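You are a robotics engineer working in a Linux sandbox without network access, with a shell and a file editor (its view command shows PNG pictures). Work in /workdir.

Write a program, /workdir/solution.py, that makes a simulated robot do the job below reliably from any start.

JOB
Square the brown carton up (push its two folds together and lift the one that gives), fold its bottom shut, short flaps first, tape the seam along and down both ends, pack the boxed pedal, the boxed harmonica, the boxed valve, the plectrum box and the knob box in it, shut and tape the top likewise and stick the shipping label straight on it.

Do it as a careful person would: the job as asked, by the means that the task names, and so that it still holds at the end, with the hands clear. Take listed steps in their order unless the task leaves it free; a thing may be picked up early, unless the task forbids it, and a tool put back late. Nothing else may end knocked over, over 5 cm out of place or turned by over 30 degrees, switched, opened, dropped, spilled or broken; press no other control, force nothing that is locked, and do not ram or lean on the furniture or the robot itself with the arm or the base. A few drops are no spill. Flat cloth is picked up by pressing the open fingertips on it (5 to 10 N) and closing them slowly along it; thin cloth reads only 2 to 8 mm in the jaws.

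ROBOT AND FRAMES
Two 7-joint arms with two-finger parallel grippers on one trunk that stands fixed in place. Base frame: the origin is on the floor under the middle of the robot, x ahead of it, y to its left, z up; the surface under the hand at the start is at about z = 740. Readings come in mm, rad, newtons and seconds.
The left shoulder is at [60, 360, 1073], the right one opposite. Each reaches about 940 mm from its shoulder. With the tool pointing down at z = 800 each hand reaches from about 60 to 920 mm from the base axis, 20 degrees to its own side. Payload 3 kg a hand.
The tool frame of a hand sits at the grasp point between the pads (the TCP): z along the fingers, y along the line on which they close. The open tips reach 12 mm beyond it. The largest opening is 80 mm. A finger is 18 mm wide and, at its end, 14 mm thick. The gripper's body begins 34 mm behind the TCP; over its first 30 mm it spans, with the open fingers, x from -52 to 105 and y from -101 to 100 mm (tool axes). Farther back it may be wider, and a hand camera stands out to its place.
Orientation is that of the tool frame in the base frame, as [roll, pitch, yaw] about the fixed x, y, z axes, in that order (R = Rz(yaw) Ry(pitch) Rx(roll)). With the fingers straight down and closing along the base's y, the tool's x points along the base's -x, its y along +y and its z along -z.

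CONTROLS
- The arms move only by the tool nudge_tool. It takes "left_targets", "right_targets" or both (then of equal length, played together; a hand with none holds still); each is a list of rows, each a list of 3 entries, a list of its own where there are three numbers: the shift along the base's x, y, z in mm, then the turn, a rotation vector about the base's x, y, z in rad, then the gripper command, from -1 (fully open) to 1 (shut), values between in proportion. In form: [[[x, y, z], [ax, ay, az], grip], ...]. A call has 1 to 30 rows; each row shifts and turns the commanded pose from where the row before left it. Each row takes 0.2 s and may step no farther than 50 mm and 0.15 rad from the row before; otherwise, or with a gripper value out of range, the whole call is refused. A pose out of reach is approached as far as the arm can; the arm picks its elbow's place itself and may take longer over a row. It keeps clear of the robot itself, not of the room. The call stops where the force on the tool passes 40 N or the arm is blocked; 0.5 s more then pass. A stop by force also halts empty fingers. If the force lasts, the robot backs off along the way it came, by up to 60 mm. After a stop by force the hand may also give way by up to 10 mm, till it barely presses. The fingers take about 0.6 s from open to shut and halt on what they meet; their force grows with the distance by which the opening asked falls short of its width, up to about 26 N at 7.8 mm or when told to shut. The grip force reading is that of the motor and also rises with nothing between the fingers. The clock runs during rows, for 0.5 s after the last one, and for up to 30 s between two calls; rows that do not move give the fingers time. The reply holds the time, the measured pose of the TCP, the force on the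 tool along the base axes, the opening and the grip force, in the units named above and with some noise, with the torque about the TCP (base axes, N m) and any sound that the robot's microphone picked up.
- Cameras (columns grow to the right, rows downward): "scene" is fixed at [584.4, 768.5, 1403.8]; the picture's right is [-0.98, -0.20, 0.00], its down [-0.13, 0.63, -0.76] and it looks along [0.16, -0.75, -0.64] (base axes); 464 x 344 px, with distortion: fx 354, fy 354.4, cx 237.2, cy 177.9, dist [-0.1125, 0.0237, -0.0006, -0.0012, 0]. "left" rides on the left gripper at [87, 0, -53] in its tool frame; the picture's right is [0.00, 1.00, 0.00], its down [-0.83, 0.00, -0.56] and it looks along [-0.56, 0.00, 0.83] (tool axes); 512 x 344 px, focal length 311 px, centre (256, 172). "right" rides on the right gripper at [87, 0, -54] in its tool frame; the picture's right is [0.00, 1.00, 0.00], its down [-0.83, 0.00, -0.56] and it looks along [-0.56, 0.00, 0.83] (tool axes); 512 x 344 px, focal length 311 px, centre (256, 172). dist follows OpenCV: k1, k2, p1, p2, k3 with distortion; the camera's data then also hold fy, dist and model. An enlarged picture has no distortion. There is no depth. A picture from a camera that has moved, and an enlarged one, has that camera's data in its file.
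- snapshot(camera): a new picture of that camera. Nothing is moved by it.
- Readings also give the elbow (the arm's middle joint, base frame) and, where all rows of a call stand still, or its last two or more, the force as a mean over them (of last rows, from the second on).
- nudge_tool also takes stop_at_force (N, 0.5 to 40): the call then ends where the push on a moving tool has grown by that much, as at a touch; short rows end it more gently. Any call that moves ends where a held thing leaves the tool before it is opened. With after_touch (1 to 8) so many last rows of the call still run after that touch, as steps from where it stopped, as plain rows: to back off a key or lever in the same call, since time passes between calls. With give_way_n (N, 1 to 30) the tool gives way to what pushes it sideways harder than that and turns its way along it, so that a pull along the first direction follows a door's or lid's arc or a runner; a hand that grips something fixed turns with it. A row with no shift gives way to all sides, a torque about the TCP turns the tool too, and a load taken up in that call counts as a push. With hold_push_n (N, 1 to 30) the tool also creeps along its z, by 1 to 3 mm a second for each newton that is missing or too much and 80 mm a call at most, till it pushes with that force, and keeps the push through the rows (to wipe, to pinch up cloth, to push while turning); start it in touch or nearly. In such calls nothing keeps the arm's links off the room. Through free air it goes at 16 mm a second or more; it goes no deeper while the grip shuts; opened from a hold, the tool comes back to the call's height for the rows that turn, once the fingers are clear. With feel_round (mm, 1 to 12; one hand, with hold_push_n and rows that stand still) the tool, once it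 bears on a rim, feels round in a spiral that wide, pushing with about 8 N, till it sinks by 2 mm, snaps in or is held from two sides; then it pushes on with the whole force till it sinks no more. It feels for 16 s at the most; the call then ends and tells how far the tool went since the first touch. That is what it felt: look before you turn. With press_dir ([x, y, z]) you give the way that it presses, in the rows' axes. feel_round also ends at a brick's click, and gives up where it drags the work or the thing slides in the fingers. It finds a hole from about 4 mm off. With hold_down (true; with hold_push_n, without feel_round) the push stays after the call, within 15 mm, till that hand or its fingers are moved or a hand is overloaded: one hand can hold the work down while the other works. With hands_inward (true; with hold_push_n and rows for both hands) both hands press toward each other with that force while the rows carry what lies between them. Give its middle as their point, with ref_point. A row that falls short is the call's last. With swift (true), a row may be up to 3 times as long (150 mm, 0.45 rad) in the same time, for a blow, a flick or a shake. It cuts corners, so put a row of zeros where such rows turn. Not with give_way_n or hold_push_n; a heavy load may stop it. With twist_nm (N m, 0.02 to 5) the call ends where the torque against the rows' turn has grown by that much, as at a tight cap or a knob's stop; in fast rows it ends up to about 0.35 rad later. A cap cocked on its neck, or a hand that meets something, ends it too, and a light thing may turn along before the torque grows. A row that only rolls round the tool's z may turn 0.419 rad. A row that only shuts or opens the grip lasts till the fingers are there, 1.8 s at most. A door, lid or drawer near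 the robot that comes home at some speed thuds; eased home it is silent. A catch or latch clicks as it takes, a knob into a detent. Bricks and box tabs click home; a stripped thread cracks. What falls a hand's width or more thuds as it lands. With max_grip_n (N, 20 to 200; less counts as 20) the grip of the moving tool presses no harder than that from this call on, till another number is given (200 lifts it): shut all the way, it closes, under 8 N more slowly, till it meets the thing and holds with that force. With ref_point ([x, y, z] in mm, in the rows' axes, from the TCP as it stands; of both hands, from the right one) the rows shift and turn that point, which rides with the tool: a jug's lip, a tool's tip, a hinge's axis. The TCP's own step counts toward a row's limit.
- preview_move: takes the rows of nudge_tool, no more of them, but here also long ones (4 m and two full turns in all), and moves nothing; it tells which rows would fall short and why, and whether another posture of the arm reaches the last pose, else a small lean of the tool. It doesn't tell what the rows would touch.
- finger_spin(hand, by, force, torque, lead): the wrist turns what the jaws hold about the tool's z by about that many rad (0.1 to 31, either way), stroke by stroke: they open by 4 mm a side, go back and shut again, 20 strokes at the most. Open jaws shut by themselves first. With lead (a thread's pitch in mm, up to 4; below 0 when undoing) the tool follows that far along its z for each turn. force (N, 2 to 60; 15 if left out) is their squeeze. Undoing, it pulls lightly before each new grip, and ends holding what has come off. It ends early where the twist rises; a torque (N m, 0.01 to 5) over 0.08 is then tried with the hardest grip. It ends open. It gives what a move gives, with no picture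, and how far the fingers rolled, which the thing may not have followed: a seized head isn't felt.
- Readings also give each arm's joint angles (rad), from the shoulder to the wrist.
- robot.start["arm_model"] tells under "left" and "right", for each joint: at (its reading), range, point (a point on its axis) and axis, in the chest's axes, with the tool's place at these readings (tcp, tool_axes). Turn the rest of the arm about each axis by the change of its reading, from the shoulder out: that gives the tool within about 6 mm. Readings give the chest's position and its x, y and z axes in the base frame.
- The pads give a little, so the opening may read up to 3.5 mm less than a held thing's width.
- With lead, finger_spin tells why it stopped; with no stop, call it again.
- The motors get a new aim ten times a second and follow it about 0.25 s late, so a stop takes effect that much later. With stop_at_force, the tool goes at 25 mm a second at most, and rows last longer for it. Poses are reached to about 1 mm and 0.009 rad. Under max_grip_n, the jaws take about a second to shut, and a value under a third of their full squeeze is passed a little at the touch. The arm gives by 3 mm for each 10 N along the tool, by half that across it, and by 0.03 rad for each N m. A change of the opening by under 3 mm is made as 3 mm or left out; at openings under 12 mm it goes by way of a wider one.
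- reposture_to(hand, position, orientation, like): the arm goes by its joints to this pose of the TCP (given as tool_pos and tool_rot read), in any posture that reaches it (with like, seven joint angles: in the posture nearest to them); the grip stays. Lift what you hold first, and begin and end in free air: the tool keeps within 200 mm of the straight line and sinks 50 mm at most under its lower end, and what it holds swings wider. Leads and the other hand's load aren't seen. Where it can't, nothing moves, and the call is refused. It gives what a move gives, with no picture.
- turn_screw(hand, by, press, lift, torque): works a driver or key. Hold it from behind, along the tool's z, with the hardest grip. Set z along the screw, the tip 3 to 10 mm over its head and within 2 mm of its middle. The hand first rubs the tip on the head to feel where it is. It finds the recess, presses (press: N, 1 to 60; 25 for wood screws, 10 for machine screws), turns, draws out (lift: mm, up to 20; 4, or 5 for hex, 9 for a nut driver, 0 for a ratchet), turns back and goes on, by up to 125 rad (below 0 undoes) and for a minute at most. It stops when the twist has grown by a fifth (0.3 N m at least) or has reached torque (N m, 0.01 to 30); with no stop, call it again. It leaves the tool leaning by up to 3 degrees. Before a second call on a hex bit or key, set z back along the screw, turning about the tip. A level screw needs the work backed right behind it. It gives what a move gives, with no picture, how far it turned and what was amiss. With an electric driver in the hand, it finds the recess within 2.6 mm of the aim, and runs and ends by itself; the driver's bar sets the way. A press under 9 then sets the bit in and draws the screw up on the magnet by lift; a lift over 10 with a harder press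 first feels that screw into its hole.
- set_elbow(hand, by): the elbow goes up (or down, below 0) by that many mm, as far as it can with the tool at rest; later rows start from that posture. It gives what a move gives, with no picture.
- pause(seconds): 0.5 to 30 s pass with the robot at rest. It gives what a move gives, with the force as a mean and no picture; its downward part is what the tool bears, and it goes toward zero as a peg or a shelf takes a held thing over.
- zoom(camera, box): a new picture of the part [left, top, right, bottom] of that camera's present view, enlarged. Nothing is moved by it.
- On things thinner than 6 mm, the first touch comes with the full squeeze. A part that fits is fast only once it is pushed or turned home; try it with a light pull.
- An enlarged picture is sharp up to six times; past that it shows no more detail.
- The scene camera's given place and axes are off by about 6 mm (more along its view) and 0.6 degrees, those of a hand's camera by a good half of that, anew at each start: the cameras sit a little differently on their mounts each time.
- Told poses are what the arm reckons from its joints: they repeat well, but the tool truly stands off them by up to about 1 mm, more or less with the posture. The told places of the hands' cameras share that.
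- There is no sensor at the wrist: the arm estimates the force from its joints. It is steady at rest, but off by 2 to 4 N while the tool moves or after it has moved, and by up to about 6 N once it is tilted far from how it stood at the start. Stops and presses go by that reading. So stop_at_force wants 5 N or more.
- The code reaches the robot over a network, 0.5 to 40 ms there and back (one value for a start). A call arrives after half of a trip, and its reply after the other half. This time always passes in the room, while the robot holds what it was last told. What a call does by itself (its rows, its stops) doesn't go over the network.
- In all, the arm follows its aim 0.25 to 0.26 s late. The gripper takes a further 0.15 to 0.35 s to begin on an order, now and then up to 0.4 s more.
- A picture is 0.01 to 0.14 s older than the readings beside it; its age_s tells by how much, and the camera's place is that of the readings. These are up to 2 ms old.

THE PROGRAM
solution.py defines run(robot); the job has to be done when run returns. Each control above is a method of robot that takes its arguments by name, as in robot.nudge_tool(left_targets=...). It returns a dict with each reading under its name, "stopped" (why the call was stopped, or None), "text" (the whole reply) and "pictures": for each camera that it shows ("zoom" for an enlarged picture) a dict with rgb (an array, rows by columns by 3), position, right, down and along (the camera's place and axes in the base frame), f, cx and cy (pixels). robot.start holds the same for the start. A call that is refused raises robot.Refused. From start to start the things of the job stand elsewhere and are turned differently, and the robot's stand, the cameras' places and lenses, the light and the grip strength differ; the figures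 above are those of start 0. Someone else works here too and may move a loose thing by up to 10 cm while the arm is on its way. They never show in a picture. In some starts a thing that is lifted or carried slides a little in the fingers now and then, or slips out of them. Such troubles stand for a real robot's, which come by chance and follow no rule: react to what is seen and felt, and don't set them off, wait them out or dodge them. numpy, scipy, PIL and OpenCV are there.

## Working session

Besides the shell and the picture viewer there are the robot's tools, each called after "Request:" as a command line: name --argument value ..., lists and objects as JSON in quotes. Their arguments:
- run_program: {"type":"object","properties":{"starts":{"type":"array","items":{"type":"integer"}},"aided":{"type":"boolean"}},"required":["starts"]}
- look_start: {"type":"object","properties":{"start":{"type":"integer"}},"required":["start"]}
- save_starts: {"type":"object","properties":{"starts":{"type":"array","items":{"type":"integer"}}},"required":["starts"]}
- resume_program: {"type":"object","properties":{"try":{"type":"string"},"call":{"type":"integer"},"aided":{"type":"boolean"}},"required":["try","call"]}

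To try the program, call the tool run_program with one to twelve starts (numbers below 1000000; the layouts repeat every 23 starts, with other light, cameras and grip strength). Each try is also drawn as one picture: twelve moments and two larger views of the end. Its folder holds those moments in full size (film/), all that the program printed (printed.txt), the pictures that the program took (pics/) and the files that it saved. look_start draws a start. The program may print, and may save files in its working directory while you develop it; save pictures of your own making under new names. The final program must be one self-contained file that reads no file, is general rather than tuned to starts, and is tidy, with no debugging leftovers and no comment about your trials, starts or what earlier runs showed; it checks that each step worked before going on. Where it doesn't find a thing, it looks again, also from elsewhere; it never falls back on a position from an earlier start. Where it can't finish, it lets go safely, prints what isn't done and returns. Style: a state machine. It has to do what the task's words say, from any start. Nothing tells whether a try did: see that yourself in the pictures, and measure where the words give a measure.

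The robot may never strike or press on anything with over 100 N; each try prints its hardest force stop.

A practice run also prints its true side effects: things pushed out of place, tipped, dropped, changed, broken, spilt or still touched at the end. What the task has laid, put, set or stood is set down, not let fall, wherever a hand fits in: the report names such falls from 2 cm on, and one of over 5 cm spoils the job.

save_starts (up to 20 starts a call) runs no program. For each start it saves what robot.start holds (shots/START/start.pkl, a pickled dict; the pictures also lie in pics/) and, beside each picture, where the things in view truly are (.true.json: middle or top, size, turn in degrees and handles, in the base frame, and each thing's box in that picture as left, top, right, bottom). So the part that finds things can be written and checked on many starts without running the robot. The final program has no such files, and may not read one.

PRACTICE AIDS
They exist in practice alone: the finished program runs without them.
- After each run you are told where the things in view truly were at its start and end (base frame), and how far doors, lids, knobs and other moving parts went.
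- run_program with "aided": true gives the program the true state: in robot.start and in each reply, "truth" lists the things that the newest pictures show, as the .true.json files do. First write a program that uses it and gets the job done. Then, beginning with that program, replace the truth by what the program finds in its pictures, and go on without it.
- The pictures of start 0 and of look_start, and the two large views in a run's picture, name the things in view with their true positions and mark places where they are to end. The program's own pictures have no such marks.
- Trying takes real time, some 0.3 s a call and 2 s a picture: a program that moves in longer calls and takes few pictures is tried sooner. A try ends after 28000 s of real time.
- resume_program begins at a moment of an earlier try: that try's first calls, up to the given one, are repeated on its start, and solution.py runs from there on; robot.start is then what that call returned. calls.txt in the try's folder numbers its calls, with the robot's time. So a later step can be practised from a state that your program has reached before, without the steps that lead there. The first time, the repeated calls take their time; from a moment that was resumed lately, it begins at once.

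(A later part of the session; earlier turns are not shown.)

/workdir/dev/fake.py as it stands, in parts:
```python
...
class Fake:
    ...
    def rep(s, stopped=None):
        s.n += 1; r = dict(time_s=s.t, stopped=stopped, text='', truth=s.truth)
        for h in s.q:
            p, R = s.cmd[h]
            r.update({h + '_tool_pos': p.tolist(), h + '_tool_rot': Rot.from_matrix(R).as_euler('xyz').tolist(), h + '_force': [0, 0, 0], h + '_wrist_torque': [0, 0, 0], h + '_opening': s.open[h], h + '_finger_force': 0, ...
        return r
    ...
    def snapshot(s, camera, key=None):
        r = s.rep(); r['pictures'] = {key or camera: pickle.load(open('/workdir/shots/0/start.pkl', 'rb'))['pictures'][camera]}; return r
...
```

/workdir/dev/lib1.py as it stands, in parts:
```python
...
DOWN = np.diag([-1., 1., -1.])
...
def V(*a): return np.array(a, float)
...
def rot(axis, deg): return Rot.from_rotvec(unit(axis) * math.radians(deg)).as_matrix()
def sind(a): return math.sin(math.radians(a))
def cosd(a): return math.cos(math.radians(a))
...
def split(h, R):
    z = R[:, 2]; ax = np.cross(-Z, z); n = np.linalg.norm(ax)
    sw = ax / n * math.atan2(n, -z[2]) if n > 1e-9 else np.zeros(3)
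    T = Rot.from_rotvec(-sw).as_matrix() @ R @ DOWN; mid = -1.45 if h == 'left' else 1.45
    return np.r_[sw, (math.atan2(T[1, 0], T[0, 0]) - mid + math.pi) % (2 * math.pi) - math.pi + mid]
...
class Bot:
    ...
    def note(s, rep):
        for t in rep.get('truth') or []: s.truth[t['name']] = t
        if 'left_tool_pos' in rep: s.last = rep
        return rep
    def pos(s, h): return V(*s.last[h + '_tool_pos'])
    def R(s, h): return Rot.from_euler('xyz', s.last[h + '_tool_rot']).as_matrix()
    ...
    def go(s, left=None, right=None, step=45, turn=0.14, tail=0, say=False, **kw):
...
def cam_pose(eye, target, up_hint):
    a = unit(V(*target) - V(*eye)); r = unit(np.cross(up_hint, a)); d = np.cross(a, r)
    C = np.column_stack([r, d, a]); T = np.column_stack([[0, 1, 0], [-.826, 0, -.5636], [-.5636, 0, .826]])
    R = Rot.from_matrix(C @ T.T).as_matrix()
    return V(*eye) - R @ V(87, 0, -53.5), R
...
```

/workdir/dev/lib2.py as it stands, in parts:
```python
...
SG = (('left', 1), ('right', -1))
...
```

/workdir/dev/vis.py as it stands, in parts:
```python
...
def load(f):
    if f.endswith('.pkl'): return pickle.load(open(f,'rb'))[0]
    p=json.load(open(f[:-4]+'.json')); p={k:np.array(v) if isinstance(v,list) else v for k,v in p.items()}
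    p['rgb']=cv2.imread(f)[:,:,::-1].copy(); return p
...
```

```bash
cd /workdir && cat dev/fake.py dev/kin.py dev/m.sh dev/tail.py dev/vis.py dev/strip.py tmp/lay.py tmp/gaps.py; python tmp/lay.py; python tmp/gaps.py; cat shots/0/pics/*scene*.true.json | head -c 5000
```

```text
"""dry run: python3 dev/fake.py state.pkl  -> runs solution.py on a kinematic stand-in"""
import sys, pickle, os, runpy, numpy as np
sys.path.insert(0, '/workdir/dev'); import kin
from scipy.spatial.transform import Rotation as Rot
class Fake:
    class Refused(Exception): pass
    def __init__(s, st):
        s.start = st; s.q = {h: np.array(st[h + '_joint angles']) for h in ('left', 'right')}; s.n = 0; s.t = 0
        s.cmd = {h: kin.fk(h, s.q[h])[:2] for h in s.q}; s.open = {h: st[h + '_opening'] for h in s.q}; s.truth = st.get('truth') or []
    def rep(s, stopped=None):
        s.n += 1; r = dict(time_s=s.t, stopped=stopped, text='', truth=s.truth)
        for h in s.q:
            p, R = s.cmd[h]
            r.update({h + '_tool_pos': p.tolist(), h + '_tool_rot': Rot.from_matrix(R).as_euler('xyz').tolist(), h + '_force': [0, 0, 0], h + '_wrist_torque': [0, 0, 0], h + '_opening': s.open[h], h + '_finger_force': 0, h + '_joint angles': s.q[h].round(2).tolist()})
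        return r
    def nudge_tool(s, left_targets=None, right_targets=None, **kw):
        worst = {}
        def flag(k, bad, msg):
            if bad > 1 and bad > worst.get(k, (0,))[0]: worst[k] = (bad, 'call %d %s' % (s.n + 1, msg))
        for i in range(len(left_targets or right_targets)):
            for h, rows in (('left', left_targets), ('right', right_targets)):
                if not rows: continue
                d, rv, g = rows[i]
                p, R = s.cmd[h]; s.cmd[h] = (p + d, Rot.from_rotvec(rv).as_matrix() @ R); s.open[h] = 40 * (1 - g)
                s.q[h], e, a = kin.ik(h, *s.cmd[h], s.q[h]); pt = kin.fk(h, s.q[h])[3]; sw = np.linalg.norm(pt[4] - pt[0])
                lo, hi = np.array(kin._M[h]['range']).T; m = np.minimum(s.q[h] - lo, hi - s.q[h]).min()
                flag(h, max(e, a, (sw - 700) / 5, (0.08 - m) * 20), '%s at %s: err %.0f mm %.0f deg SW %.0f q %s' % (h, s.cmd[h][0].round(), e, a, sw, s.q[h].round(1)))
            c = {h: kin.cloud(h, s.q[h], s.open[h]) for h in s.q}; g = kin.gap(c['left'], c['right'])
            if getattr(s, 'gun', False):
                G = kin.gun_cloud(*s.cmd['right']); gg = kin.gap(c['left'], G); flag('gun', 20 - gg, 'gun gap %.0f at %s %s' % (gg, s.cmd['left'][0].round(), s.cmd['right'][0].round()))
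            if g < 42: flag('gap', 42 - g, 'hands gap %.0f %s at %s %s' % (g, kin.which(c['left'], c['right']), s.cmd['left'][0].round(), s.cmd['right'][0].round()))
        for w in worst.values():
            s.warn = getattr(s, 'warn', 0) + 1
            if s.warn < 9: print('!!', w[1])
        s.t += .5 + .2 * len(left_targets or right_targets)
        return s.rep('as was asked' if 'stop_at_force' in kw else None)
    def reposture_to(s, hand, position, orientation, like=None):
        s.cmd[hand] = (np.array(position), Rot.from_euler('xyz', orientation).as_matrix())
        s.q[hand], e, a = kin.ik(hand, *s.cmd[hand], like, it=100)
        if e > 1: print('!! reposture', hand, e, a)
        return s.rep()
    def pause(s, seconds): s.t += seconds; return s.rep()
    def snapshot(s, camera, key=None):
        r = s.rep(); r['pictures'] = {key or camera: pickle.load(open('/workdir/shots/0/start.pkl', 'rb'))['pictures'][camera]}; return r
    def zoom(s, camera, box): return s.snapshot(camera, 'zoom')
if __name__ == '__main__':
    st = pickle.load(open(sys.argv[1], 'rb')); os.makedirs('/tmp/dry', exist_ok=True); os.chdir('/tmp/dry')
    import builtins; real = builtins.print
    if len(sys.argv) < 3: builtins.print = lambda *a, **k: real(*a, **k) if a and a[0] == '!!' else None
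    f = Fake(st); runpy.run_path('/workdir/solution.py')['run'](f); real('dry run ok', f.n, 'calls', round(f.t), 's')
import pickle, numpy as np
from scipy.spatial.transform import Rotation as Rot
_M = pickle.load(open('/workdir/shots/0/start.pkl', 'rb'))['arm_model']
CH = np.array([0, 0, 1073.])
def _rod(a, t):
    K = np.array([[0, -a[2], a[1]], [a[2], 0, -a[0]], [-a[1], a[0], 0]]); return np.eye(3) + np.sin(t) * K + (1 - np.cos(t)) * K @ K
def fk(h, q):
    m = _M[h]; R = np.eye(3); t = np.zeros(3); ax = []; pt = []
    for i in range(7):
        a = np.array(m['axis'][i]); a /= np.linalg.norm(a); p = np.array(m['point'][i])
        ax.append(R @ a); pt.append(R @ p + t + CH)
        r = _rod(a, q[i] - m['at'][i]); t = R @ (p - r @ p) + t; R = R @ r
    return R @ m['tcp'] + t + CH, R @ np.array(m['tool_axes']).T, np.array(ax), np.array(pt)
def q0(h): return np.array(_M[h]['at'])
def ik(h, p, R, q=None, it=40):
    q = q0(h) if q is None else np.array(q, float); lo, hi = np.array(_M[h]['range']).T
    for _ in range(it):
        p1, R1, ax, pt = fk(h, q)
        e = np.r_[(p - p1) / 300, Rot.from_matrix(R @ R1.T).as_rotvec()]
        if np.linalg.norm(e) < 1e-3: break
        J = np.vstack([np.cross(ax, p1 - pt).T / 300, ax.T]); w = np.ones(7)
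        for _ in range(3):
            Jw = J * w; dq = w * (Jw.T @ np.linalg.solve(Jw @ Jw.T + 1e-3 * np.eye(6), e))
            bad = ((q + dq < lo) & (q <= lo + 1e-6)) | ((q + dq > hi) & (q >= hi - 1e-6))
            if not bad.any(): break
            w[bad] = 0
        q = np.clip(q + dq * min(1, .3 / (np.abs(dq).max() + 1e-9)), lo, hi); q[3] = max(q[3], .5)
    p1, R1, ax, pt = fk(h, q)
    return q, np.linalg.norm(p - p1), np.degrees(np.linalg.norm(Rot.from_matrix(R @ R1.T).as_rotvec()))
def path(h, poses, q=None, say=True):
    q = q0(h) if q is None else q; ok = True
    for n, (p, R) in enumerate(poses):
        p0, R0 = fk(h, q)[:2]; rv = Rot.from_matrix(R @ R0.T).as_rotvec(); k = int(max(1, np.linalg.norm(p - p0) / 60, np.linalg.norm(rv) / .2)); worst = 0
        for i in range(1, k + 1):
            q, e, a = ik(h, p0 + (p - p0) * i / k, Rot.from_rotvec(rv * i / k).as_matrix() @ R0, q); worst = max(worst, e, a)
        pt = fk(h, q)[3]; ok &= worst < 1.5
        if say: print(h[0], n, np.round(p), 'err %.0f/%.0f worst %.0f' % (e, a, worst), 'SW %.0f' % np.linalg.norm(pt[4] - pt[0]), 'q', ' '.join('%.1f' % v for v in q), 'W', pt[4].round())
    return q, ok
def _grid(x, y, z, d=20):
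    return np.array(np.meshgrid(*[np.linspace(a, b, max(2, int((b - a) / d) + 1)) for a, b in (x, y, z)])).reshape(3, -1).T
_BODY = np.vstack([_grid((-20, 20), (-101, 101), (-75, -34)), _grid((-30, 30), (-95, 95), (-100, -70)), _grid((-52, -29), (-17, 17), (-86, -48)), _grid((30, 105), (-20, 20), (-86, -52))])
def cloud(h, q, opening=80):
    """points with radii of hand, wrist, forearm"""
    p, R, ax, pt = fk(h, q); o = opening / 2
    fing = np.vstack([_grid((-9, 9), (s * o, s * (o + 14))[::s], (-34, 12), 12) for s in (1, -1)])
    P = [np.vstack([_BODY, fing]) @ R.T + p]; r = [np.zeros(len(P[0]))]
    z = R[:, 2]; F = p - 207 * z; W = pt[4]
    for a, b, rad, n in ((p - 140 * z, p - 240 * z, 46, 5), (F, W, 50, 3), (W - ax[5] * 50, W + ax[5] * 50, 52, 3), (W, pt[3], 60, 10)):
        P.append(np.linspace(a, b, n)); r.append(np.full(n, rad))
    return np.vstack(P), np.concatenate(r)
def gap(a, b):
    return (np.linalg.norm(a[0][:, None] - b[0][None], axis=2) - a[1][:, None] - b[1][None]).min()

def gun_cloud(p, R):
    d = np.radians(17.4); h = np.array([np.cos(d), 0, -np.sin(d)]); w = np.array([np.sin(d), 0, np.cos(d)]); n = np.array([0, 1., 0])
    g = np.vstack([_grid((-12, 165), (-12, 113), (-30, 30), 30), _grid((165, 295), (22, 45), (-16, 16), 30)])
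    P = np.array([-175.5, -33.3, 55.7]) + g @ np.array([h, n, w])
    return P @ R.T + p, np.zeros(len(P))

def which(a, b):
    D = np.linalg.norm(a[0][:, None] - b[0][None], axis=2) - a[1][:, None] - b[1][None]; i, j = np.unravel_index(D.argmin(), D.shape)
    def nm(i, n):
        k = n - i
        return 'forearm' if k <= 10 else 'housing' if k <= 13 else 'link6' if k <= 16 else 'wrist' if k <= 21 else 'body' if i < len(_BODY) else 'finger'
    return nm(i, len(a[1])) + '/' + nm(j, len(b[1]))
#!/bin/bash
# m.sh exp.py [state.pkl]  : build dev solution and dry-run it
cd /workdir; cat dev/lib1.py dev/lib2.py dev/lib3.py $1 dev/tail.py > solution.py; python3 -m py_compile solution.py && [ -n "$2" ] && python3 dev/fake.py $2 $3
exit 0
_run = run
def run(robot):
    try: _run(robot)
    except RuntimeError as e: print('ERR', str(e)[:400])
    finally:
        b = Bot.me; st = {k: v for k, v in b.last.items() if k != 'pictures'}; st['truth'] = list(b.truth.values()); pickle.dump(st, open('end.pkl', 'wb'))
import pickle, json, numpy as np, cv2
def load(f):
    if f.endswith('.pkl'): return pickle.load(open(f,'rb'))[0]
    p=json.load(open(f[:-4]+'.json')); p={k:np.array(v) if isinstance(v,list) else v for k,v in p.items()}
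    p['rgb']=cv2.imread(f)[:,:,::-1].copy(); return p
def proj(p,P):
    d=np.asarray(P,float)-p['position']; z=d@p['along']; x=d@p['right']/z; y=d@p['down']/z
    if p.get('dist') is not None:
        k1,k2,p1,p2,k3=p['dist']; r=x*x+y*y; f=1+k1*r+k2*r*r+k3*r**3
        x,y=x*f+2*p1*x*y+p2*(r+2*x*x), y*f+p1*(r+2*y*y)+2*p2*x*y
    return np.stack([p['cx']+p['f']*x,p['cy']+p.get('fy',p['f'])*y],-1)
def ray(p,u,v):
    d=p['along']+(u-p['cx'])/p['f']*p['right']+(v-p['cy'])/p['f']*p['down']; return d/np.linalg.norm(d)
def onz(p,u,v,z):
    d=ray(p,u,v); return p['position']+d*(z-p['position'][2])/d[2]
def plane(p,o,a,b,na,nb,s=1.0,grid=10):
    """image of plane: columns along a, rows along b; s px per mm"""
    i,j=np.meshgrid(np.arange(int(na*s))/s,np.arange(int(nb*s))/s)
    P=np.asarray(o,float)+i[...,None]*np.asarray(a,float)+j[...,None]*np.asarray(b,float)
    uv=(proj(p,P)-0.5).astype(np.float32)
    im=cv2.remap(p['rgb'],uv[...,0],uv[...,1],cv2.INTER_CUBIC)[:,:,::-1].copy()
    if grid:
        for x in np.arange(0,na,grid):
            for y in np.arange(0,nb,grid): cv2.circle(im,(int(x*s),int(y*s)),1,(255,255,0),-1)
        ia,ib=np.argmax(np.abs(a)),np.argmax(np.abs(b))
        for x in np.arange(0,na,grid*2): cv2.putText(im,'%d'%(o[ia]+x*a[ia]),(int(x*s),10),0,0.33,(255,255,255),1)
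        for y in np.arange(grid*2,nb,grid*2): cv2.putText(im,'%d'%(o[ib]+y*b[ib]),(0,int(y*s)),0,0.33,(255,255,255),1)
    return im
import sys,cv2,numpy as np
# strip.py out height width files... : packs pictures at equal height into rows
out,H,W=sys.argv[1],int(sys.argv[2]),int(sys.argv[3]); rows=[[]]
for f in sys.argv[4:]:
    im=cv2.imread(f)
    if im is None: continue
    k=H/im.shape[0]; im=cv2.resize(im,(int(im.shape[1]*k),H),interpolation=cv2.INTER_CUBIC if k>1 else cv2.INTER_AREA)
    cv2.putText(im,f.split('/')[-1][:-4],(3,12),0,0.45,(0,255,255),1)
    if sum(i.shape[1] for i in rows[-1])+im.shape[1]>W: rows.append([])
    rows[-1].append(im)
rows=[np.hstack(r) for r in rows]; w=max(r.shape[1] for r in rows)
cv2.imwrite(out,np.vstack([np.pad(r,((0,0),(0,w-r.shape[1]),(0,0))) for r in rows]))
import json,glob,numpy as np,pickle
L={}
for s in range(40):
    for f in glob.glob(f'shots/{s}/pics/*.true.json'):
        d=json.load(open(f)); d=d if isinstance(d,list) else d.get('things',d)
        for t in d: L.setdefault(s%23,{})[t['name']]=t
pickle.dump(L,open('dev/layouts.pkl','wb'))
for s in range(23):
    l=L[s]; c=l.get('brown carton'); g=lambda n:(('%4d %4d %4d'%(*l[n]['centre'][:2],l[n]['yaw'])) if n in l else ' '*14)
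    z=''
    if c:
        a=np.radians(c['yaw']+90); z='%4d %4d'%(c['centre'][0]+75*np.sin(a),c['centre'][1]-75*np.cos(a))
    print('%2d'%s,g('brown carton'),'| zone',z,'| board',g('goods board'),'| gun',g('red tape gun'),'| feeder',g('label feeder'))
import pickle,numpy as np
L=pickle.load(open('dev/layouts.pkl','rb'))
def R(a): a=np.radians(a); return np.array([[np.cos(a),-np.sin(a)],[np.sin(a),np.cos(a)]])
def boxd(P,c,yaw,half):
    d=np.abs((P-c)@R(yaw))-half; return np.linalg.norm(np.maximum(d,0),axis=-1)+np.minimum(d.max(-1),0)
for s in range(23):
    l=L[s]; c=l['brown carton']; o=np.array(c['centre'][:2]); Q=R(c['yaw']+90); B,A=Q[:,0],Q[:,1]
    out='%2d yaw %4d'%(s,c['yaw']+90)
    if 'goods board' in l:
        g=l['goods board']; out+=' L'+''.join('%4d'%boxd(o+111*A+b*B,np.array(g['centre'][:2]),g['yaw'],np.array([85,155])) for b in (-30,0,30))
    else: out+=' '*14
    if 'red tape gun' in l:
        g=l['red tape gun']; G=R(g['yaw']); gc=np.array(g['centre'][:2]); roll=gc+G@[40,11]
        out+='  R'+''.join('%4d'%min(np.linalg.norm(o-261*A+b*B-roll)-55,boxd(o-261*A+b*B,gc+G@[-87,-14],g['yaw'],np.array([65,11]))) for b in (-40,-20,0,20,40))
        out+='  grip x %d'%(gc+G@[-42,-17])[0]
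        if 'label feeder' in l: f=l['label feeder']; out+='  feeder rel %s %d'%(((np.array(f['centre'][:2])-gc)@G).round(),f['yaw']+90)
    out+='  '+' '.join('%s(%d,%d,%d)'%(n.split()[-1][:3] if n.startswith('boxed') else n[:3],*l[n]['centre'][:2],l[n]['yaw']) for n in ('boxed pedal','knob box') if n in l)
    print(out)
 0  740   44  -88 | zone  742  -30 | board  765  295  -90 | gun  770 -290    0 | feeder  800 -450  -90
 1  715   24  -79 | zone  729  -49 | board  696  276   84 | gun  701 -331    0 | feeder               
 2  693   17  -94 | zone  687  -57 | board  706  243  -92 | gun  685 -330    3 | feeder               
 3  696   43  -82 | zone  706  -31 | board  715  295  -90 | gun  713 -282   -2 | feeder               
 4  722  151  -97 | zone  712   76 | board  699  392  -88 | gun  715 -184   -6 | feeder  693 -348 -102
 5  732   76  -89 | zone  733    1 | board  726  295  -88 | gun  683 -280    0 | feeder               
 6  669   11  -89 | zone  670  -63 | board  755  250   89 | gun  682 -344    2 | feeder               
 7  693    1  -73 | zone  714  -70 | board  726  244  -94 | gun  691 -341    8 | feeder               
 8  745   68  -89 | zone  746   -6 | board  720  287  -92 | gun  696 -277  -10 | feeder  705 -466 -105
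 9  693  145  -82 | zone  703   70 | board                | gun  705 -175  -10 | feeder  786 -341  -90
10  655   58  -83 | zone  664  -16 | board  736  303  103 | gun  681 -283    0 | feeder               
11  740   96  -90 | zone  740   21 | board  748  346  -91 | gun  748 -232    0 | feeder               
12  703  -59 -114 | zone  672 -127 | board  710  224  -90 | gun  720 -390    0 | feeder               
13  734    6 -107 | zone  712  -65 | board                | gun  778 -335   -1 | feeder  727 -501 -118
14  700   70  -90 | zone  700   -5 | board                | gun  720 -290    0 | feeder               
15  689   53 -102 | zone  673  -20 | board  704  293  -91 | gun  690 -287   -2 | feeder               
16  664  -42  -95 | zone  657 -116 | board  756  200  -92 | gun  711 -388   -8 | feeder               
17  700   20  -90 | zone  700  -55 | board  714  273  -89 | gun  720 -340    0 | feeder               
18  722   60  -96 | zone  714  -14 | board  714  295  -88 | gun  727 -288    1 | feeder               
19  728  106  -93 | zone  724   31 | board  728  345  -99 | gun  770 -240    0 | feeder  841 -408  -68
20  696   12  -91 | zone  694  -62 | board  736  238  -91 | gun                | feeder               
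21  691  -43  -76 | zone  709 -115 | board  732  183  -90 | gun  727 -390   -6 | feeder               
22  667   78  -86 | zone  672    3 | board  713  297  -90 | gun                | feeder               
 0 yaw    2 L  56  55  54  R  62  46  32  19  11  grip x 728  feeder rel [  30. -160.] 0  ped(875,295,-90) kno(655,253,-90)
 1 yaw   11 L  66  57  48  R  26  29  35  46  59  grip x 659  ped(586,286,84) kno(809,307,84)
 2 yaw   -4 L  29  30  31  R  62  47  33  23  16  grip x 643  ped(816,240,-92) kno(595,204,-92)
 3 yaw    8 L  61  57  52  R  24  12   5   4  10  grip x 670  ped(825,295,-90) kno(605,253,-90)
 4 yaw   -7 L  42  47  51  R  73  56  40  26  14  grip x 671  feeder rel [  -5. -165.] -12  ped(809,396,-88) kno(591,346,-88)
 5 yaw    1 L  22  23  23  R  32  28  30  35  45  grip x 641  ped(836,298,-88) kno(618,250,-88)
 6 yaw    1 L  45  44  43  R  64  51  39  31  27  grip x 640  ped(645,253,89) kno(866,289,89)
 7 yaw   17 L  66  56  45  R   9  18  30  46  62  grip x 651  ped(836,237,-94) kno(614,209,-94)
 8 yaw    1 L  23  22  20  R  29  25  26  31  41  grip x 651  feeder rel [  42. -185.] -15  ped(830,284,-92) kno(609,248,-92)
 9 yaw    8                R  21  11   5   5  12  grip x 660  feeder rel [ 109. -149.] 0  ped(851,386,-94) kno(629,358,-94)
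10 yaw    7 L  21  25  28  R  44  32  23  19  21  grip x 639  ped(629,279,103) kno(834,368,103)
11 yaw    0 L  54  54  53  R  49  33  18   7   1  grip x 706  ped(858,344,-91) kno(638,305,-91)
12 yaw  -24 L  84  96 108  R 112 103  95  87  79  grip x 678  ped(820,224,-90) kno(600,181,-90)
13 yaw  -17                R 103  97  92  86  81  grip x 735  feeder rel [ -48. -167.] -28  ped(681,239,97) kno(894,307,97)
14 yaw    0                R  78  63  51  41  35  grip x 678  ped(655,336,86) kno(878,360,86)
15 yaw  -12 L  40  46  51  R  92  84  66  49  32  grip x 647  ped(814,290,-91) kno(593,253,-91)
16 yaw   -5 L  47  49  50  R  76  77  78  65  49  grip x 667  ped(866,195,-92) kno(644,163,-92)
17 yaw    0 L  56  56  57  R  78  63  51  41  35  grip x 678  ped(824,274,-89) kno(604,230,-89)
18 yaw   -6 L  36  40  44  R  83  66  50  36  24  grip x 685  ped(824,299,-88) kno(605,250,-88)
19 yaw   -3 L  43  40  37  R  90  83  66  50  36  grip x 728  feeder rel [  71. -168.] 22  ped(837,327,-99) kno(613,321,-99)
20 yaw   -1 L  30  30  30  ped(846,236,-91) kno(625,197,-91)
21 yaw   14 L  40  33  26  R  38  33  33  37  44  grip x 683  ped(842,182,-90) kno(621,142,-90)
22 yaw    4 L  25  23  21  ped(823,297,-90) kno(604,255,-90)
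{"time_s": 0.0, "things": [{"name": "brown carton", "centre": [740.0, 44.0, 742.0], "size": [220.0, 101.0, 4.0], "yaw": -88.0, "tilt": 0, "foot_top_z": [740.0, 743.0], "box": [207, 212, 246, 219]}, {"name": "boxed pedal", "centre": [875.0, 295.0, 764.0], "size": [100.0, 50.0, 36.0], "yaw": -90.0, "tilt": 0, "foot_top_z": [746.0, 782.0], "box": [134, 221, 173, 267]}, {"name": "brown carton inside", "top": [695.0, 42.0, 818.0], "size": [208.0, 138.0], "yaw": -88.0}, {"name": "boxed harmonica", "centre": [795.0, 295.0, 757.0], "size": [105.0, 30.0, 22.0], "yaw": -90.0, "tilt": 0, "foot_top_z": [746.0, 768.0], "box": [173, 230, 200, 273]}, {"name": "boxed valve", "centre": [725.0, 295.0, 759.0], "size": [72.0, 26.0, 26.0], "yaw": -90.0, "tilt": 0, "foot_top_z": [746.0, 772.0], "box": [207, 239, 226, 273]}, {"name": "plectrum box", "centre": [655.0, 337.0, 756.0], "size": [42.0, 36.0, 20.0], "yaw": -90.0, "tilt": 0, "foot_top_z": [746.0, 766.0], "box": [234, 265, 253, 288]}, {"name": "knob box", "centre": [655.0, 253.0, 758.0], "size": [42.0, 40.0, 24.0], "yaw": -90.0, "tilt": 0, "foot_top_z": [746.0, 770.0], "box": [240, 235, 260, 258]}, {"name": "shipping label", "centre": [774.0, -450.0, 815.0], "size": [76.0, 114.0, 0.0], "yaw": -90.0, "tilt": 0, "foot_top_z": [814.0, 816.0], "box": [235, 81, 268, 93]}, {"name": "brown carton back bottom flap", "centre": [657.0, -109.0, 751.0], "handles": [[628.0, -146.0, 751.0]], "moves": "turns", "axis": [0.04, -1.0, 0.0], "pivot": [695.0, -108.0, 751.0], "now": 0.0, "shut_open": [90.0, 0.0], "box": [253, 137, 284, 181]}, {"name": "red tape gun", "centre": [770.0, -290.0, 769.0], "size": [307.0, 125.0, 58.0], "yaw": 0.0, "tilt": 0, "foot_top_z": [740.0, 798.0], "handles": [[676.0, -307.0, 769.0]], "box": [206, 100, 290, 133]}, {"name":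 "brown carton back wall", "centre": [745.0, -106.0, 751.0], "moves": "turns", "axis": [-1.0, -0.04, 0.0], "pivot": [750.0, -216.0, 749.0], "now": 178.0, "shut_open": [90.0, 0.0], "box": [218, 133, 262, 179]}, {"name": "brown carton back top flap", "centre": [834.0, -103.0, 751.0], "handles": [[864.0, -102.0, 751.0]], "moves": "turns", "axis": [-0.04, 1.0, 0.0], "pivot": [796.0, -104.0, 751.0], "now": 0.0, "shut_open": [90.0, 0.0], "box": [194, 132, 232, 174]}, {"name": "brown carton left bottom flap", "centre": [654.0, 76.0, 748.0], "handles": [[625.0, 51.0, 749.0]], "moves": "turns", "axis": [0.04, -1.0, 0.03], "pivot": [692.0, 77.0, 748.0], "now": 0.0, "shut_open": [90.0, 0.0], "box": [244, 179, 278, 220]}, {"name": "goods board", "centre": [765.0, 295.0, 744.0], "size": [170.0, 310.0, 9.0], "yaw": -90.0, "tilt": 0, "foot_top_z": [740.0, 749.0], "box": [124, 218, 272, 301]}, {"name": "brown carton front bottom flap", "centre": [651.0, 40.0, 742.0], "handles": [[620.0, 75.0, 742.0]], "moves": "turns", "axis": [-0.04, 1.0, 0.0], "pivot": [689.0, 42.0, 742.0], "now": 0.0, "shut_open": [90.0, 0.0], "box": [246, 178, 280, 221]}, {"name": "label feeder", "centre": [800.0, -450.0, 777.0], "size": [120.0, 118.0, 75.0], "yaw": -90.0, "tilt": 0, "foot_top_z": [740.0, 815.0], "box": [227, 79, 262, 112]}]}
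```

View /workdir/start0/pics/000_scene.png

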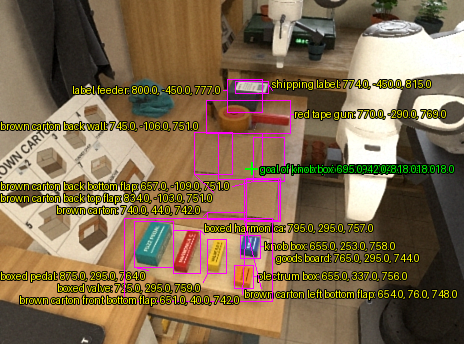

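```bash
cd /workdir && cat > dev/e31.py <<'EOF'
def shot(b, h, name):
    b.go(**{h: (None,)}, tail=2); rep = b.r.snapshot(camera=h); b.note(rep)
    pickle.dump(dict(pic=rep['pictures'][h], truth=rep.get('truth'), hand=h, pos=b.pos(h), R=b.R(h)), open(name + '.pkl', 'wb'))
def view(h, target, dist, az, tilt, yaw):
    d = V(-cosd(az) * sind(tilt), sind(az) * sind(tilt), cosd(tilt))
    return cam_pose(V(*target) + dist * d, target, rot(Z, yaw) @ X)
def run(robot):
    b = Bot(robot); PARK = {h: (V(480, 380 * s, 1080), DOWN) for h, s in SG}
    b.go(**PARK)
    for h, s in SG:
        b.go(**{h: view(h, (700, -20, 740), 470, 0, 8, -180 * s)}); shot(b, h, h + '_wide')
        if type(b.r).__name__ == 'Fake': b.truth.update(pickle.load(open('/workdir/dev/layouts.pkl', 'rb'))[0])
        c = b.truth['brown carton']; o = V(*c['centre'][:2], 745) + rot(Z, c['yaw'] + 90) @ Y * -75
        b.go(**{h: view(h, o, 350, 0, 0, -180 * s)}); shot(b, h, h + '_c180')
        b.go(**{h: view(h, o, 400, 70 * s, 25, -90 * s)}); shot(b, h, h + '_c90')
        b.go(**{h: view(h, o - 30 * X, 380, 0, 32, 0)}); shot(b, h, h + '_c0')
        b.go(**{h: view(h, o + V(20, 310 * s, 15), 400, 0, 12, -90 * s)}); shot(b, h, h + '_side')
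        if type(b.r).__name__ == 'Fake': continue
        if h == 'right':
            for n, d, dx in (('red tape gun', 270, 0), ('shipping label', 200, 0)):
                if n in b.truth: b.go(right=view(h, V(*b.truth[n]['centre']) + dx * X, d, 0, 15, 90)); shot(b, h, n.split()[-1])
        else:
            for n in ('boxed pedal', 'boxed valve', 'knob box'):
                if n in b.truth: b.go(left=view(h, b.truth[n]['centre'], 200, 60, 20, -90)); shot(b, h, n.split()[-1] if 'boxed' in n else 'knob')
        b.go(**{h: PARK[h]})
EOF
dev/m.sh dev/e31.py shots/0/start.pkl
```

```text
!! call 17 hands gap 7 housing/body at [ 698.  237. 1060.] [ 607.  -20. 1108.]
!! call 18 hands gap 7 housing/body at [ 698.  237. 1060.] [ 607.  -20. 1108.]
!! call 20 hands gap 24 housing/body at [ 698.  237. 1060.] [ 630.  -23. 1082.]
dry run ok 31 calls 43 s
```

```bash
cd /workdir && sed -i "/== 'Fake': continue/d" dev/e31.py && dev/m.sh dev/e31.py shots/0/start.pkl
```

```text
dry run ok 48 calls 61 s
```

Request:
run_program --starts '[0,3,9,12]' --aided true

```text
start 0: the program ran to its end; ended at 64 s after 48 calls; force stops 0; side effects: none; picture: runs/058_start0/film.png
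truly, at the start (base frame, mm): brown carton middle [740.0, 44.0, 742.0], turned -88.0 degrees; boxed pedal middle [875.0, 295.0, 764.0], turned -90.0 degrees; brown carton inside top [695.0, 42.0, 818.0], turned -88.0 degrees; boxed harmonica middle [795.0, 295.0, 757.0], turned -90.0 degrees; boxed valve middle [725.0, 295.0, 759.0], turned -90.0 degrees; plectrum box middle [655.0, 337.0, 756.0], turned -90.0 degrees; knob box middle [655.0, 253.0, 758.0], turned -90.0 degrees; shipping label middle [774.0, -450.0, 815.0], turned -90.0 degrees; brown carton back bottom flap middle [657.0, -109.0, 751.0], turned to 0.0 degrees (shut 90.0, open 0.0); red tape gun middle [770.0, -290.0, 769.0], turned 0.0 degrees; brown carton back wall middle [745.0, -106.0, 751.0], turned to 178.0 degrees (shut 90.0, open 0.0); brown carton back top flap middle [834.0, -103.0, 751.0], turned to 0.0 degrees (shut 90.0, open 0.0); brown carton left bottom flap middle [654.0, 76.0, 748.0], turned to 0.0 degrees (shut 90.0, open 0.0); goods board middle [765.0, 295.0, 744.0], turned -90.0 degrees; brown carton front bottom flap middle [651.0, 40.0, 742.0], turned to 0.0 degrees (shut 90.0, open 0.0); label feeder middle [800.0, -450.0, 777.0], turned -90.0 degrees
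truly, at the end (base frame, mm): brown carton middle [740.0, 44.0, 742.0], turned -88.0 degrees; boxed pedal middle [875.0, 295.0, 764.0], turned -90.0 degrees; brown carton inside top [695.0, 42.0, 818.0], turned -88.0 degrees; boxed harmonica middle [795.0, 295.0, 757.0], turned -90.0 degrees; boxed valve middle [725.0, 295.0, 759.0], turned -90.0 degrees; plectrum box middle [655.0, 337.0, 756.0], turned -90.0 degrees; knob box middle [655.0, 253.0, 758.0], turned -90.0 degrees; shipping label middle [774.0, -450.0, 815.0], turned -90.0 degrees; cress seedling middle [550.0, -670.0, 913.0], turned 80.0 degrees; label feeder middle [800.0, -450.0, 777.0], turned -90.0 degrees; brown carton right bottom flap middle [662.0, -144.0, 744.0], turned to -0.0 degrees (shut 90.0, open 0.0); goods board middle [765.0, 295.0, 744.0], turned -90.0 degrees
truly, parts that move: brown carton back bottom flap turns from 90 (shut) to 0 (open) degrees: 0 at the start, 0 to 0 on the way, 0 at the end; brown carton back wall turns from 90 (shut) to 0 (open) degrees: 178 at the start, 178 to 178 on the way, 178 at the end; brown carton back top flap turns from 90 (shut) to 0 (open) degrees: 0 at the start, 0 to 0 on the way, 0 at the end; brown carton left bottom flap turns from 90 (shut) to 0 (open) degrees: 0 at the start, 0 to 0 on the way, 0 at the end; brown carton front bottom flap turns from 90 (shut) to 0 (open) degrees: 0 at the start, 0 to 0 on the way, 0 at the end; brown carton left wall turns from 90 (shut) to 0 (open) degrees: 2 at the start, 2 to 2 on the way, 2 at the end; brown carton left top flap turns from 90 (shut) to 0 (open) degrees: 0 at the start, 0 to 0 on the way, 0 at the end; brown carton front top flap turns from 90 (shut) to 0 (open) degrees: 0 at the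 start, 0 to 0 on the way, 0 at the end

start 3: the program ran to its end; ended at 66 s after 48 calls; force stops 0; side effects: none; picture: runs/058_start3/film.png
truly, at the start (base frame, mm): brown carton middle [696.0, 43.0, 742.0], turned -82.0 degrees; boxed pedal middle [825.0, 295.0, 764.0], turned -90.0 degrees; brown carton inside top [652.0, 37.0, 818.0], turned -82.0 degrees; boxed harmonica middle [745.0, 295.0, 757.0], turned -90.0 degrees; boxed valve middle [675.0, 295.0, 759.0], turned -90.0 degrees; plectrum box middle [605.0, 337.0, 756.0], turned -90.0 degrees; knob box middle [605.0, 253.0, 758.0], turned -90.0 degrees; brown carton back bottom flap middle [630.0, -118.0, 751.0], turned to 0.0 degrees (shut 90.0, open 0.0); brown carton front bottom flap middle [608.0, 30.0, 742.0], turned to 0.0 degrees (shut 90.0, open 0.0); brown carton right bottom flap middle [639.0, -152.0, 744.0], turned to -0.0 degrees (shut 90.0, open 0.0); brown carton left bottom flap middle [607.0, 66.0, 748.0], turned to 0.0 degrees (shut 90.0, open 0.0); brown carton back wall middle [718.0, -105.0, 751.0], turned to 178.0 degrees (shut 90.0, open 0.0); brown carton left wall middle [691.0, 78.0, 748.0], turned to 2.0 degrees (shut 90.0, open 0.0); red tape gun middle [713.0, -282.0, 769.0], turned -2.0 degrees; goods board middle [715.0, 295.0, 744.0], turned -90.0 degrees; brown carton back top flap middle [806.0, -92.0, 751.0], turned to 0.0 degrees (shut 90.0, open 0.0)
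truly, at the end (base frame, mm): brown carton middle [696.0, 43.0, 742.0], turned -82.0 degrees; boxed pedal middle [825.0, 295.0, 764.0], turned -90.0 degrees; brown carton inside top [652.0, 37.0, 818.0], turned -82.0 degrees; boxed harmonica middle [745.0, 295.0, 757.0], turned -90.0 degrees; boxed valve middle [675.0, 295.0, 759.0], turned -90.0 degrees; plectrum box middle [605.0, 337.0, 756.0], turned -90.0 degrees; knob box middle [605.0, 253.0, 758.0], turned -90.0 degrees; shipping label middle [688.0, -439.0, 815.0], turned -102.0 degrees; label feeder middle [713.0, -445.0, 777.0], turned -102.0 degrees; red tape gun middle [713.0, -282.0, 769.0], turned -2.0 degrees; goods board middle [715.0, 295.0, 744.0], turned -90.0 degrees; kitchen scale tare button middle [794.0, 595.0, 899.0], slid to -0.0 (shut 0.0, open 2.0); moisture meter middle [169.0, -668.0, 873.0], turned 170.0 degrees; brown carton right bottom flap middle [639.0, -152.0, 744.0], turned to -0.0 degrees (shut 90.0, open 0.0); brown carton back bottom flap middle [630.0, -118.0, 751.0], turned to 0.0 degrees (shut 90.0, open 0.0)
truly, parts that move: brown carton back bottom flap turns from 90 (shut) to 0 (open) degrees: 0 at the start, 0 to 0 on the way, 0 at the end; brown carton front bottom flap turns from 90 (shut) to 0 (open) degrees: 0 at the start, 0 to 0 on the way, 0 at the end; brown carton right bottom flap turns from 90 (shut) to 0 (open) degrees: -0 at the start, -0 to -0 on the way, -0 at the end; brown carton left bottom flap turns from 90 (shut) to 0 (open) degrees: 0 at the start, 0 to 0 on the way, 0 at the end; brown carton back wall turns from 90 (shut) to 0 (open) degrees: 178 at the start, 178 to 178 on the way, 178 at the end; brown carton left wall turns from 90 (shut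) to 0 (open) degrees: 2 at the start, 2 to 2 on the way, 2 at the end; brown carton back top flap turns from 90 (shut) to 0 (open) degrees: 0 at the start, 0 to 0 on the way, 0 at the end; kitchen scale tare button slides from 0 (shut) to 2 (open) mm: -0 at the start, -0 to -0 on the way, -0 at the end

start 9: the program ran to its end; ended at 64 s after 48 calls; force stops 0; side effects: none; picture: runs/058_start9/film.png
truly, at the start (base frame, mm): brown carton middle [693.0, 145.0, 742.0], turned -82.0 degrees; boxed pedal middle [851.0, 386.0, 764.0], turned -94.0 degrees; brown carton inside top [648.0, 138.0, 818.0], turned -82.0 degrees; boxed harmonica middle [772.0, 391.0, 757.0], turned -94.0 degrees; boxed valve middle [702.0, 396.0, 759.0], turned -94.0 degrees; plectrum box middle [635.0, 442.0, 756.0], turned -94.0 degrees; knob box middle [629.0, 358.0, 758.0], turned -94.0 degrees; shipping label middle [760.0, -341.0, 815.0], turned -90.0 degrees; brown carton back bottom flap middle [627.0, -16.0, 751.0], turned to 0.0 degrees (shut 90.0, open 0.0); brown carton back wall middle [715.0, -3.0, 751.0], turned to 178.0 degrees (shut 90.0, open 0.0); red tape gun middle [705.0, -175.0, 769.0], turned -10.0 degrees; brown carton front bottom flap middle [605.0, 132.0, 742.0], turned to 0.0 degrees (shut 90.0, open 0.0); brown carton left bottom flap middle [603.0, 167.0, 748.0], turned to 0.0 degrees (shut 90.0, open 0.0); brown carton back top flap middle [802.0, 10.0, 751.0], turned to 0.0 degrees (shut 90.0, open 0.0); brown carton left wall middle [687.0, 180.0, 748.0], turned to 2.0 degrees (shut 90.0, open 0.0); label feeder middle [786.0, -341.0, 777.0], turned -90.0 degrees
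truly, at the end (base frame, mm): brown carton middle [693.0, 145.0, 742.0], turned -82.0 degrees; boxed pedal middle [851.0, 386.0, 764.0], turned -94.0 degrees; boxed harmonica middle [772.0, 391.0, 757.0], turned -94.0 degrees; boxed valve middle [702.0, 396.0, 759.0], turned -94.0 degrees; plectrum box middle [635.0, 442.0, 756.0], turned -94.0 degrees; knob box middle [629.0, 358.0, 758.0], turned -94.0 degrees; shipping label middle [760.0, -341.0, 815.0], turned -90.0 degrees; cress seedling middle [500.0, -570.0, 913.0], turned 80.0 degrees; heated propagator warmth selector middle [700.0, -671.0, 894.0], turned to 0.0 degrees (shut 0.0, open 150.0); brown carton left bottom flap middle [603.0, 167.0, 748.0], turned to 0.0 degrees (shut 90.0, open 0.0); goods board middle [742.0, 393.0, 744.0], turned -94.0 degrees; label feeder middle [786.0, -341.0, 777.0], turned -90.0 degrees; brown carton front bottom flap middle [605.0, 132.0, 742.0], turned to 0.0 degrees (shut 90.0, open 0.0); brown carton left wall middle [687.0, 180.0, 748.0], turned to 2.0 degrees (shut 90.0, open 0.0); red tape gun middle [705.0, -175.0, 769.0], turned -10.0 degrees
truly, parts that move: brown carton back bottom flap turns from 90 (shut) to 0 (open) degrees: 0 at the start, 0 to 0 on the way, 0 at the end; brown carton back wall turns from 90 (shut) to 0 (open) degrees: 178 at the start, 178 to 178 on the way, 178 at the end; brown carton front bottom flap turns from 90 (shut) to 0 (open) degrees: 0 at the start, 0 to 0 on the way, 0 at the end; brown carton left bottom flap turns from 90 (shut) to 0 (open) degrees: 0 at the start, 0 to 0 on the way, 0 at the end; brown carton back top flap turns from 90 (shut) to 0 (open) degrees: 0 at the start, 0 to 0 on the way, 0 at the end;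 brown carton left wall turns from 90 (shut) to 0 (open) degrees: 2 at the start, 2 to 2 on the way, 2 at the end; brown carton front top flap turns from 90 (shut) to 0 (open) degrees: 0 at the start, 0 to 0 on the way, 0 at the end; brown carton left top flap turns from 90 (shut) to 0 (open) degrees: 0 at the start, 0 to 0 on the way, 0 at the end

start 12: the program ran to its end; ended at 64 s after 48 calls; force stops 0; side effects: none; picture: runs/058_start12/film.png
truly, at the start (base frame, mm): brown carton middle [703.0, -59.0, 742.0], turned -114.0 degrees; boxed pedal middle [820.0, 224.0, 764.0], turned -90.0 degrees; brown carton inside top [662.0, -41.0, 818.0], turned -114.0 degrees; boxed harmonica middle [740.0, 224.0, 757.0], turned -90.0 degrees; boxed valve middle [670.0, 223.0, 759.0], turned -90.0 degrees; plectrum box middle [600.0, 265.0, 756.0], turned -90.0 degrees; knob box middle [600.0, 181.0, 758.0], turned -90.0 degrees; shipping label middle [724.0, -541.0, 815.0], turned -104.0 degrees; brown carton back wall middle [642.0, -196.0, 751.0], turned to 178.0 degrees (shut 90.0, open 0.0); brown carton back top flap middle [723.0, -232.0, 751.0], turned to 0.0 degrees (shut 90.0, open 0.0); red tape gun middle [720.0, -390.0, 769.0], turned 0.0 degrees; brown carton back bottom flap middle [561.0, -161.0, 751.0], turned to 0.0 degrees (shut 90.0, open 0.0); brown carton front top flap middle [784.0, -95.0, 742.0], turned to 0.0 degrees (shut 90.0, open 0.0); goods board middle [710.0, 224.0, 744.0], turned -90.0 degrees; brown carton front bottom flap middle [621.0, -23.0, 742.0], turned to 0.0 degrees (shut 90.0, open 0.0); brown carton left wall middle [717.0, -27.0, 748.0], turned to 2.0 degrees (shut 90.0, open 0.0)
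truly, at the end (base frame, mm): brown carton middle [703.0, -59.0, 742.0], turned -114.0 degrees; boxed pedal middle [820.0, 224.0, 764.0], turned -90.0 degrees; brown carton inside top [662.0, -41.0, 818.0], turned -114.0 degrees; boxed harmonica middle [740.0, 224.0, 757.0], turned -90.0 degrees; boxed valve middle [670.0, 223.0, 759.0], turned -90.0 degrees; plectrum box middle [600.0, 265.0, 756.0], turned -90.0 degrees; knob box middle [600.0, 181.0, 758.0], turned -90.0 degrees; shipping label middle [724.0, -541.0, 815.0], turned -104.0 degrees; kitchen scale tare button middle [794.0, 495.0, 899.0], slid to -0.0 (shut 0.0, open 2.0); brown carton right bottom flap middle [550.0, -194.0, 744.0], turned to -0.0 degrees (shut 90.0, open 0.0); brown carton right wall middle [628.0, -229.0, 744.0], turned to 2.0 degrees (shut 90.0, open 0.0); brown carton back bottom flap middle [561.0, -161.0, 751.0], turned to 0.0 degrees (shut 90.0, open 0.0); red tape gun middle [720.0, -390.0, 769.0], turned 0.0 degrees; brown carton back wall middle [642.0, -196.0, 751.0], turned to 178.0 degrees (shut 90.0, open 0.0); brown carton right top flap middle [706.0, -263.0, 744.0], turned to -0.0 degrees (shut 90.0, open 0.0); cress seedling middle [500.0, -770.0, 913.0], turned 80.0 degrees
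truly, parts that move: brown carton back wall turns from 90 (shut) to 0 (open) degrees: 178 at the start, 178 to 178 on the way, 178 at the end; brown carton back top flap turns from 90 (shut) to 0 (open) degrees: 0 at the start, 0 to 0 on the way, 0 at the end; brown carton back bottom flap turns from 90 (shut) to 0 (open) degrees: 0 at the start, 0 to 0 on the way, 0 at the end; brown carton front top flap turns from 90 (shut) to 0 (open) degrees: 0 at the start, 0 to 0 on the way, 0 at the end; brown carton front bottom flap turns from 90 (shut) to 0 (open) degrees: 0 at the start, 0 to 0 on the way, 0 at the end; brown carton left wall turns from 90 (shut) to 0 (open) degrees: 2 at the start, 2 to 2 on the way, 2 at the end; kitchen scale tare button slides from 0 (shut) to 2 (open) mm: -0 at the start, -0 to -0 on the way, -0 at the end; brown carton left bottom flap turns from 90 (shut) to 0 (open) degrees: 0 at the start, 0 to 0 on the way, 0 at the end
```

```bash
cd /workdir && cat > dev/pk.py <<'EOF'
import sys, pickle, cv2, numpy as np
# pk.py out cols scale files.pkl
out, cols, k = sys.argv[1], int(sys.argv[2]), float(sys.argv[3]); ims = []
for f in sys.argv[4:]:
    d = pickle.load(open(f, 'rb')); im = cv2.resize(d['pic']['rgb'][:, :, ::-1], None, fx=k, fy=k, interpolation=cv2.INTER_CUBIC if k > 1 else cv2.INTER_AREA)
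    cv2.putText(im, f.split('_start')[-1][:-4], (3, 12), 0, .45, (0, 255, 255), 1); ims.append(im)
while len(ims) % cols: ims.append(ims[0] * 0)
cv2.imwrite(out, np.vstack([np.hstack(ims[i:i + cols]) for i in range(0, len(ims), cols)]))
EOF
ls runs/058_start0; r=runs/058_start3; python dev/pk.py tmp/a.png 3 1 $r/left_{wide,c180,c90,c0,side}.pkl $r/{pedal,valve,knob}.pkl $r/right_{c180,side}.pkl $r/{gun,label}.pkl
```

```text
calls.txt
end.pkl
film
film.png
gun.pkl
knob.pkl
label.pkl
left_c0.pkl
left_c180.pkl
left_c90.pkl
left_side.pkl
left_wide.pkl
pedal.pkl
pics
printed.txt
right_c0.pkl
right_c180.pkl
right_c90.pkl
right_side.pkl
right_wide.pkl
solution.py
valve.pkl
```

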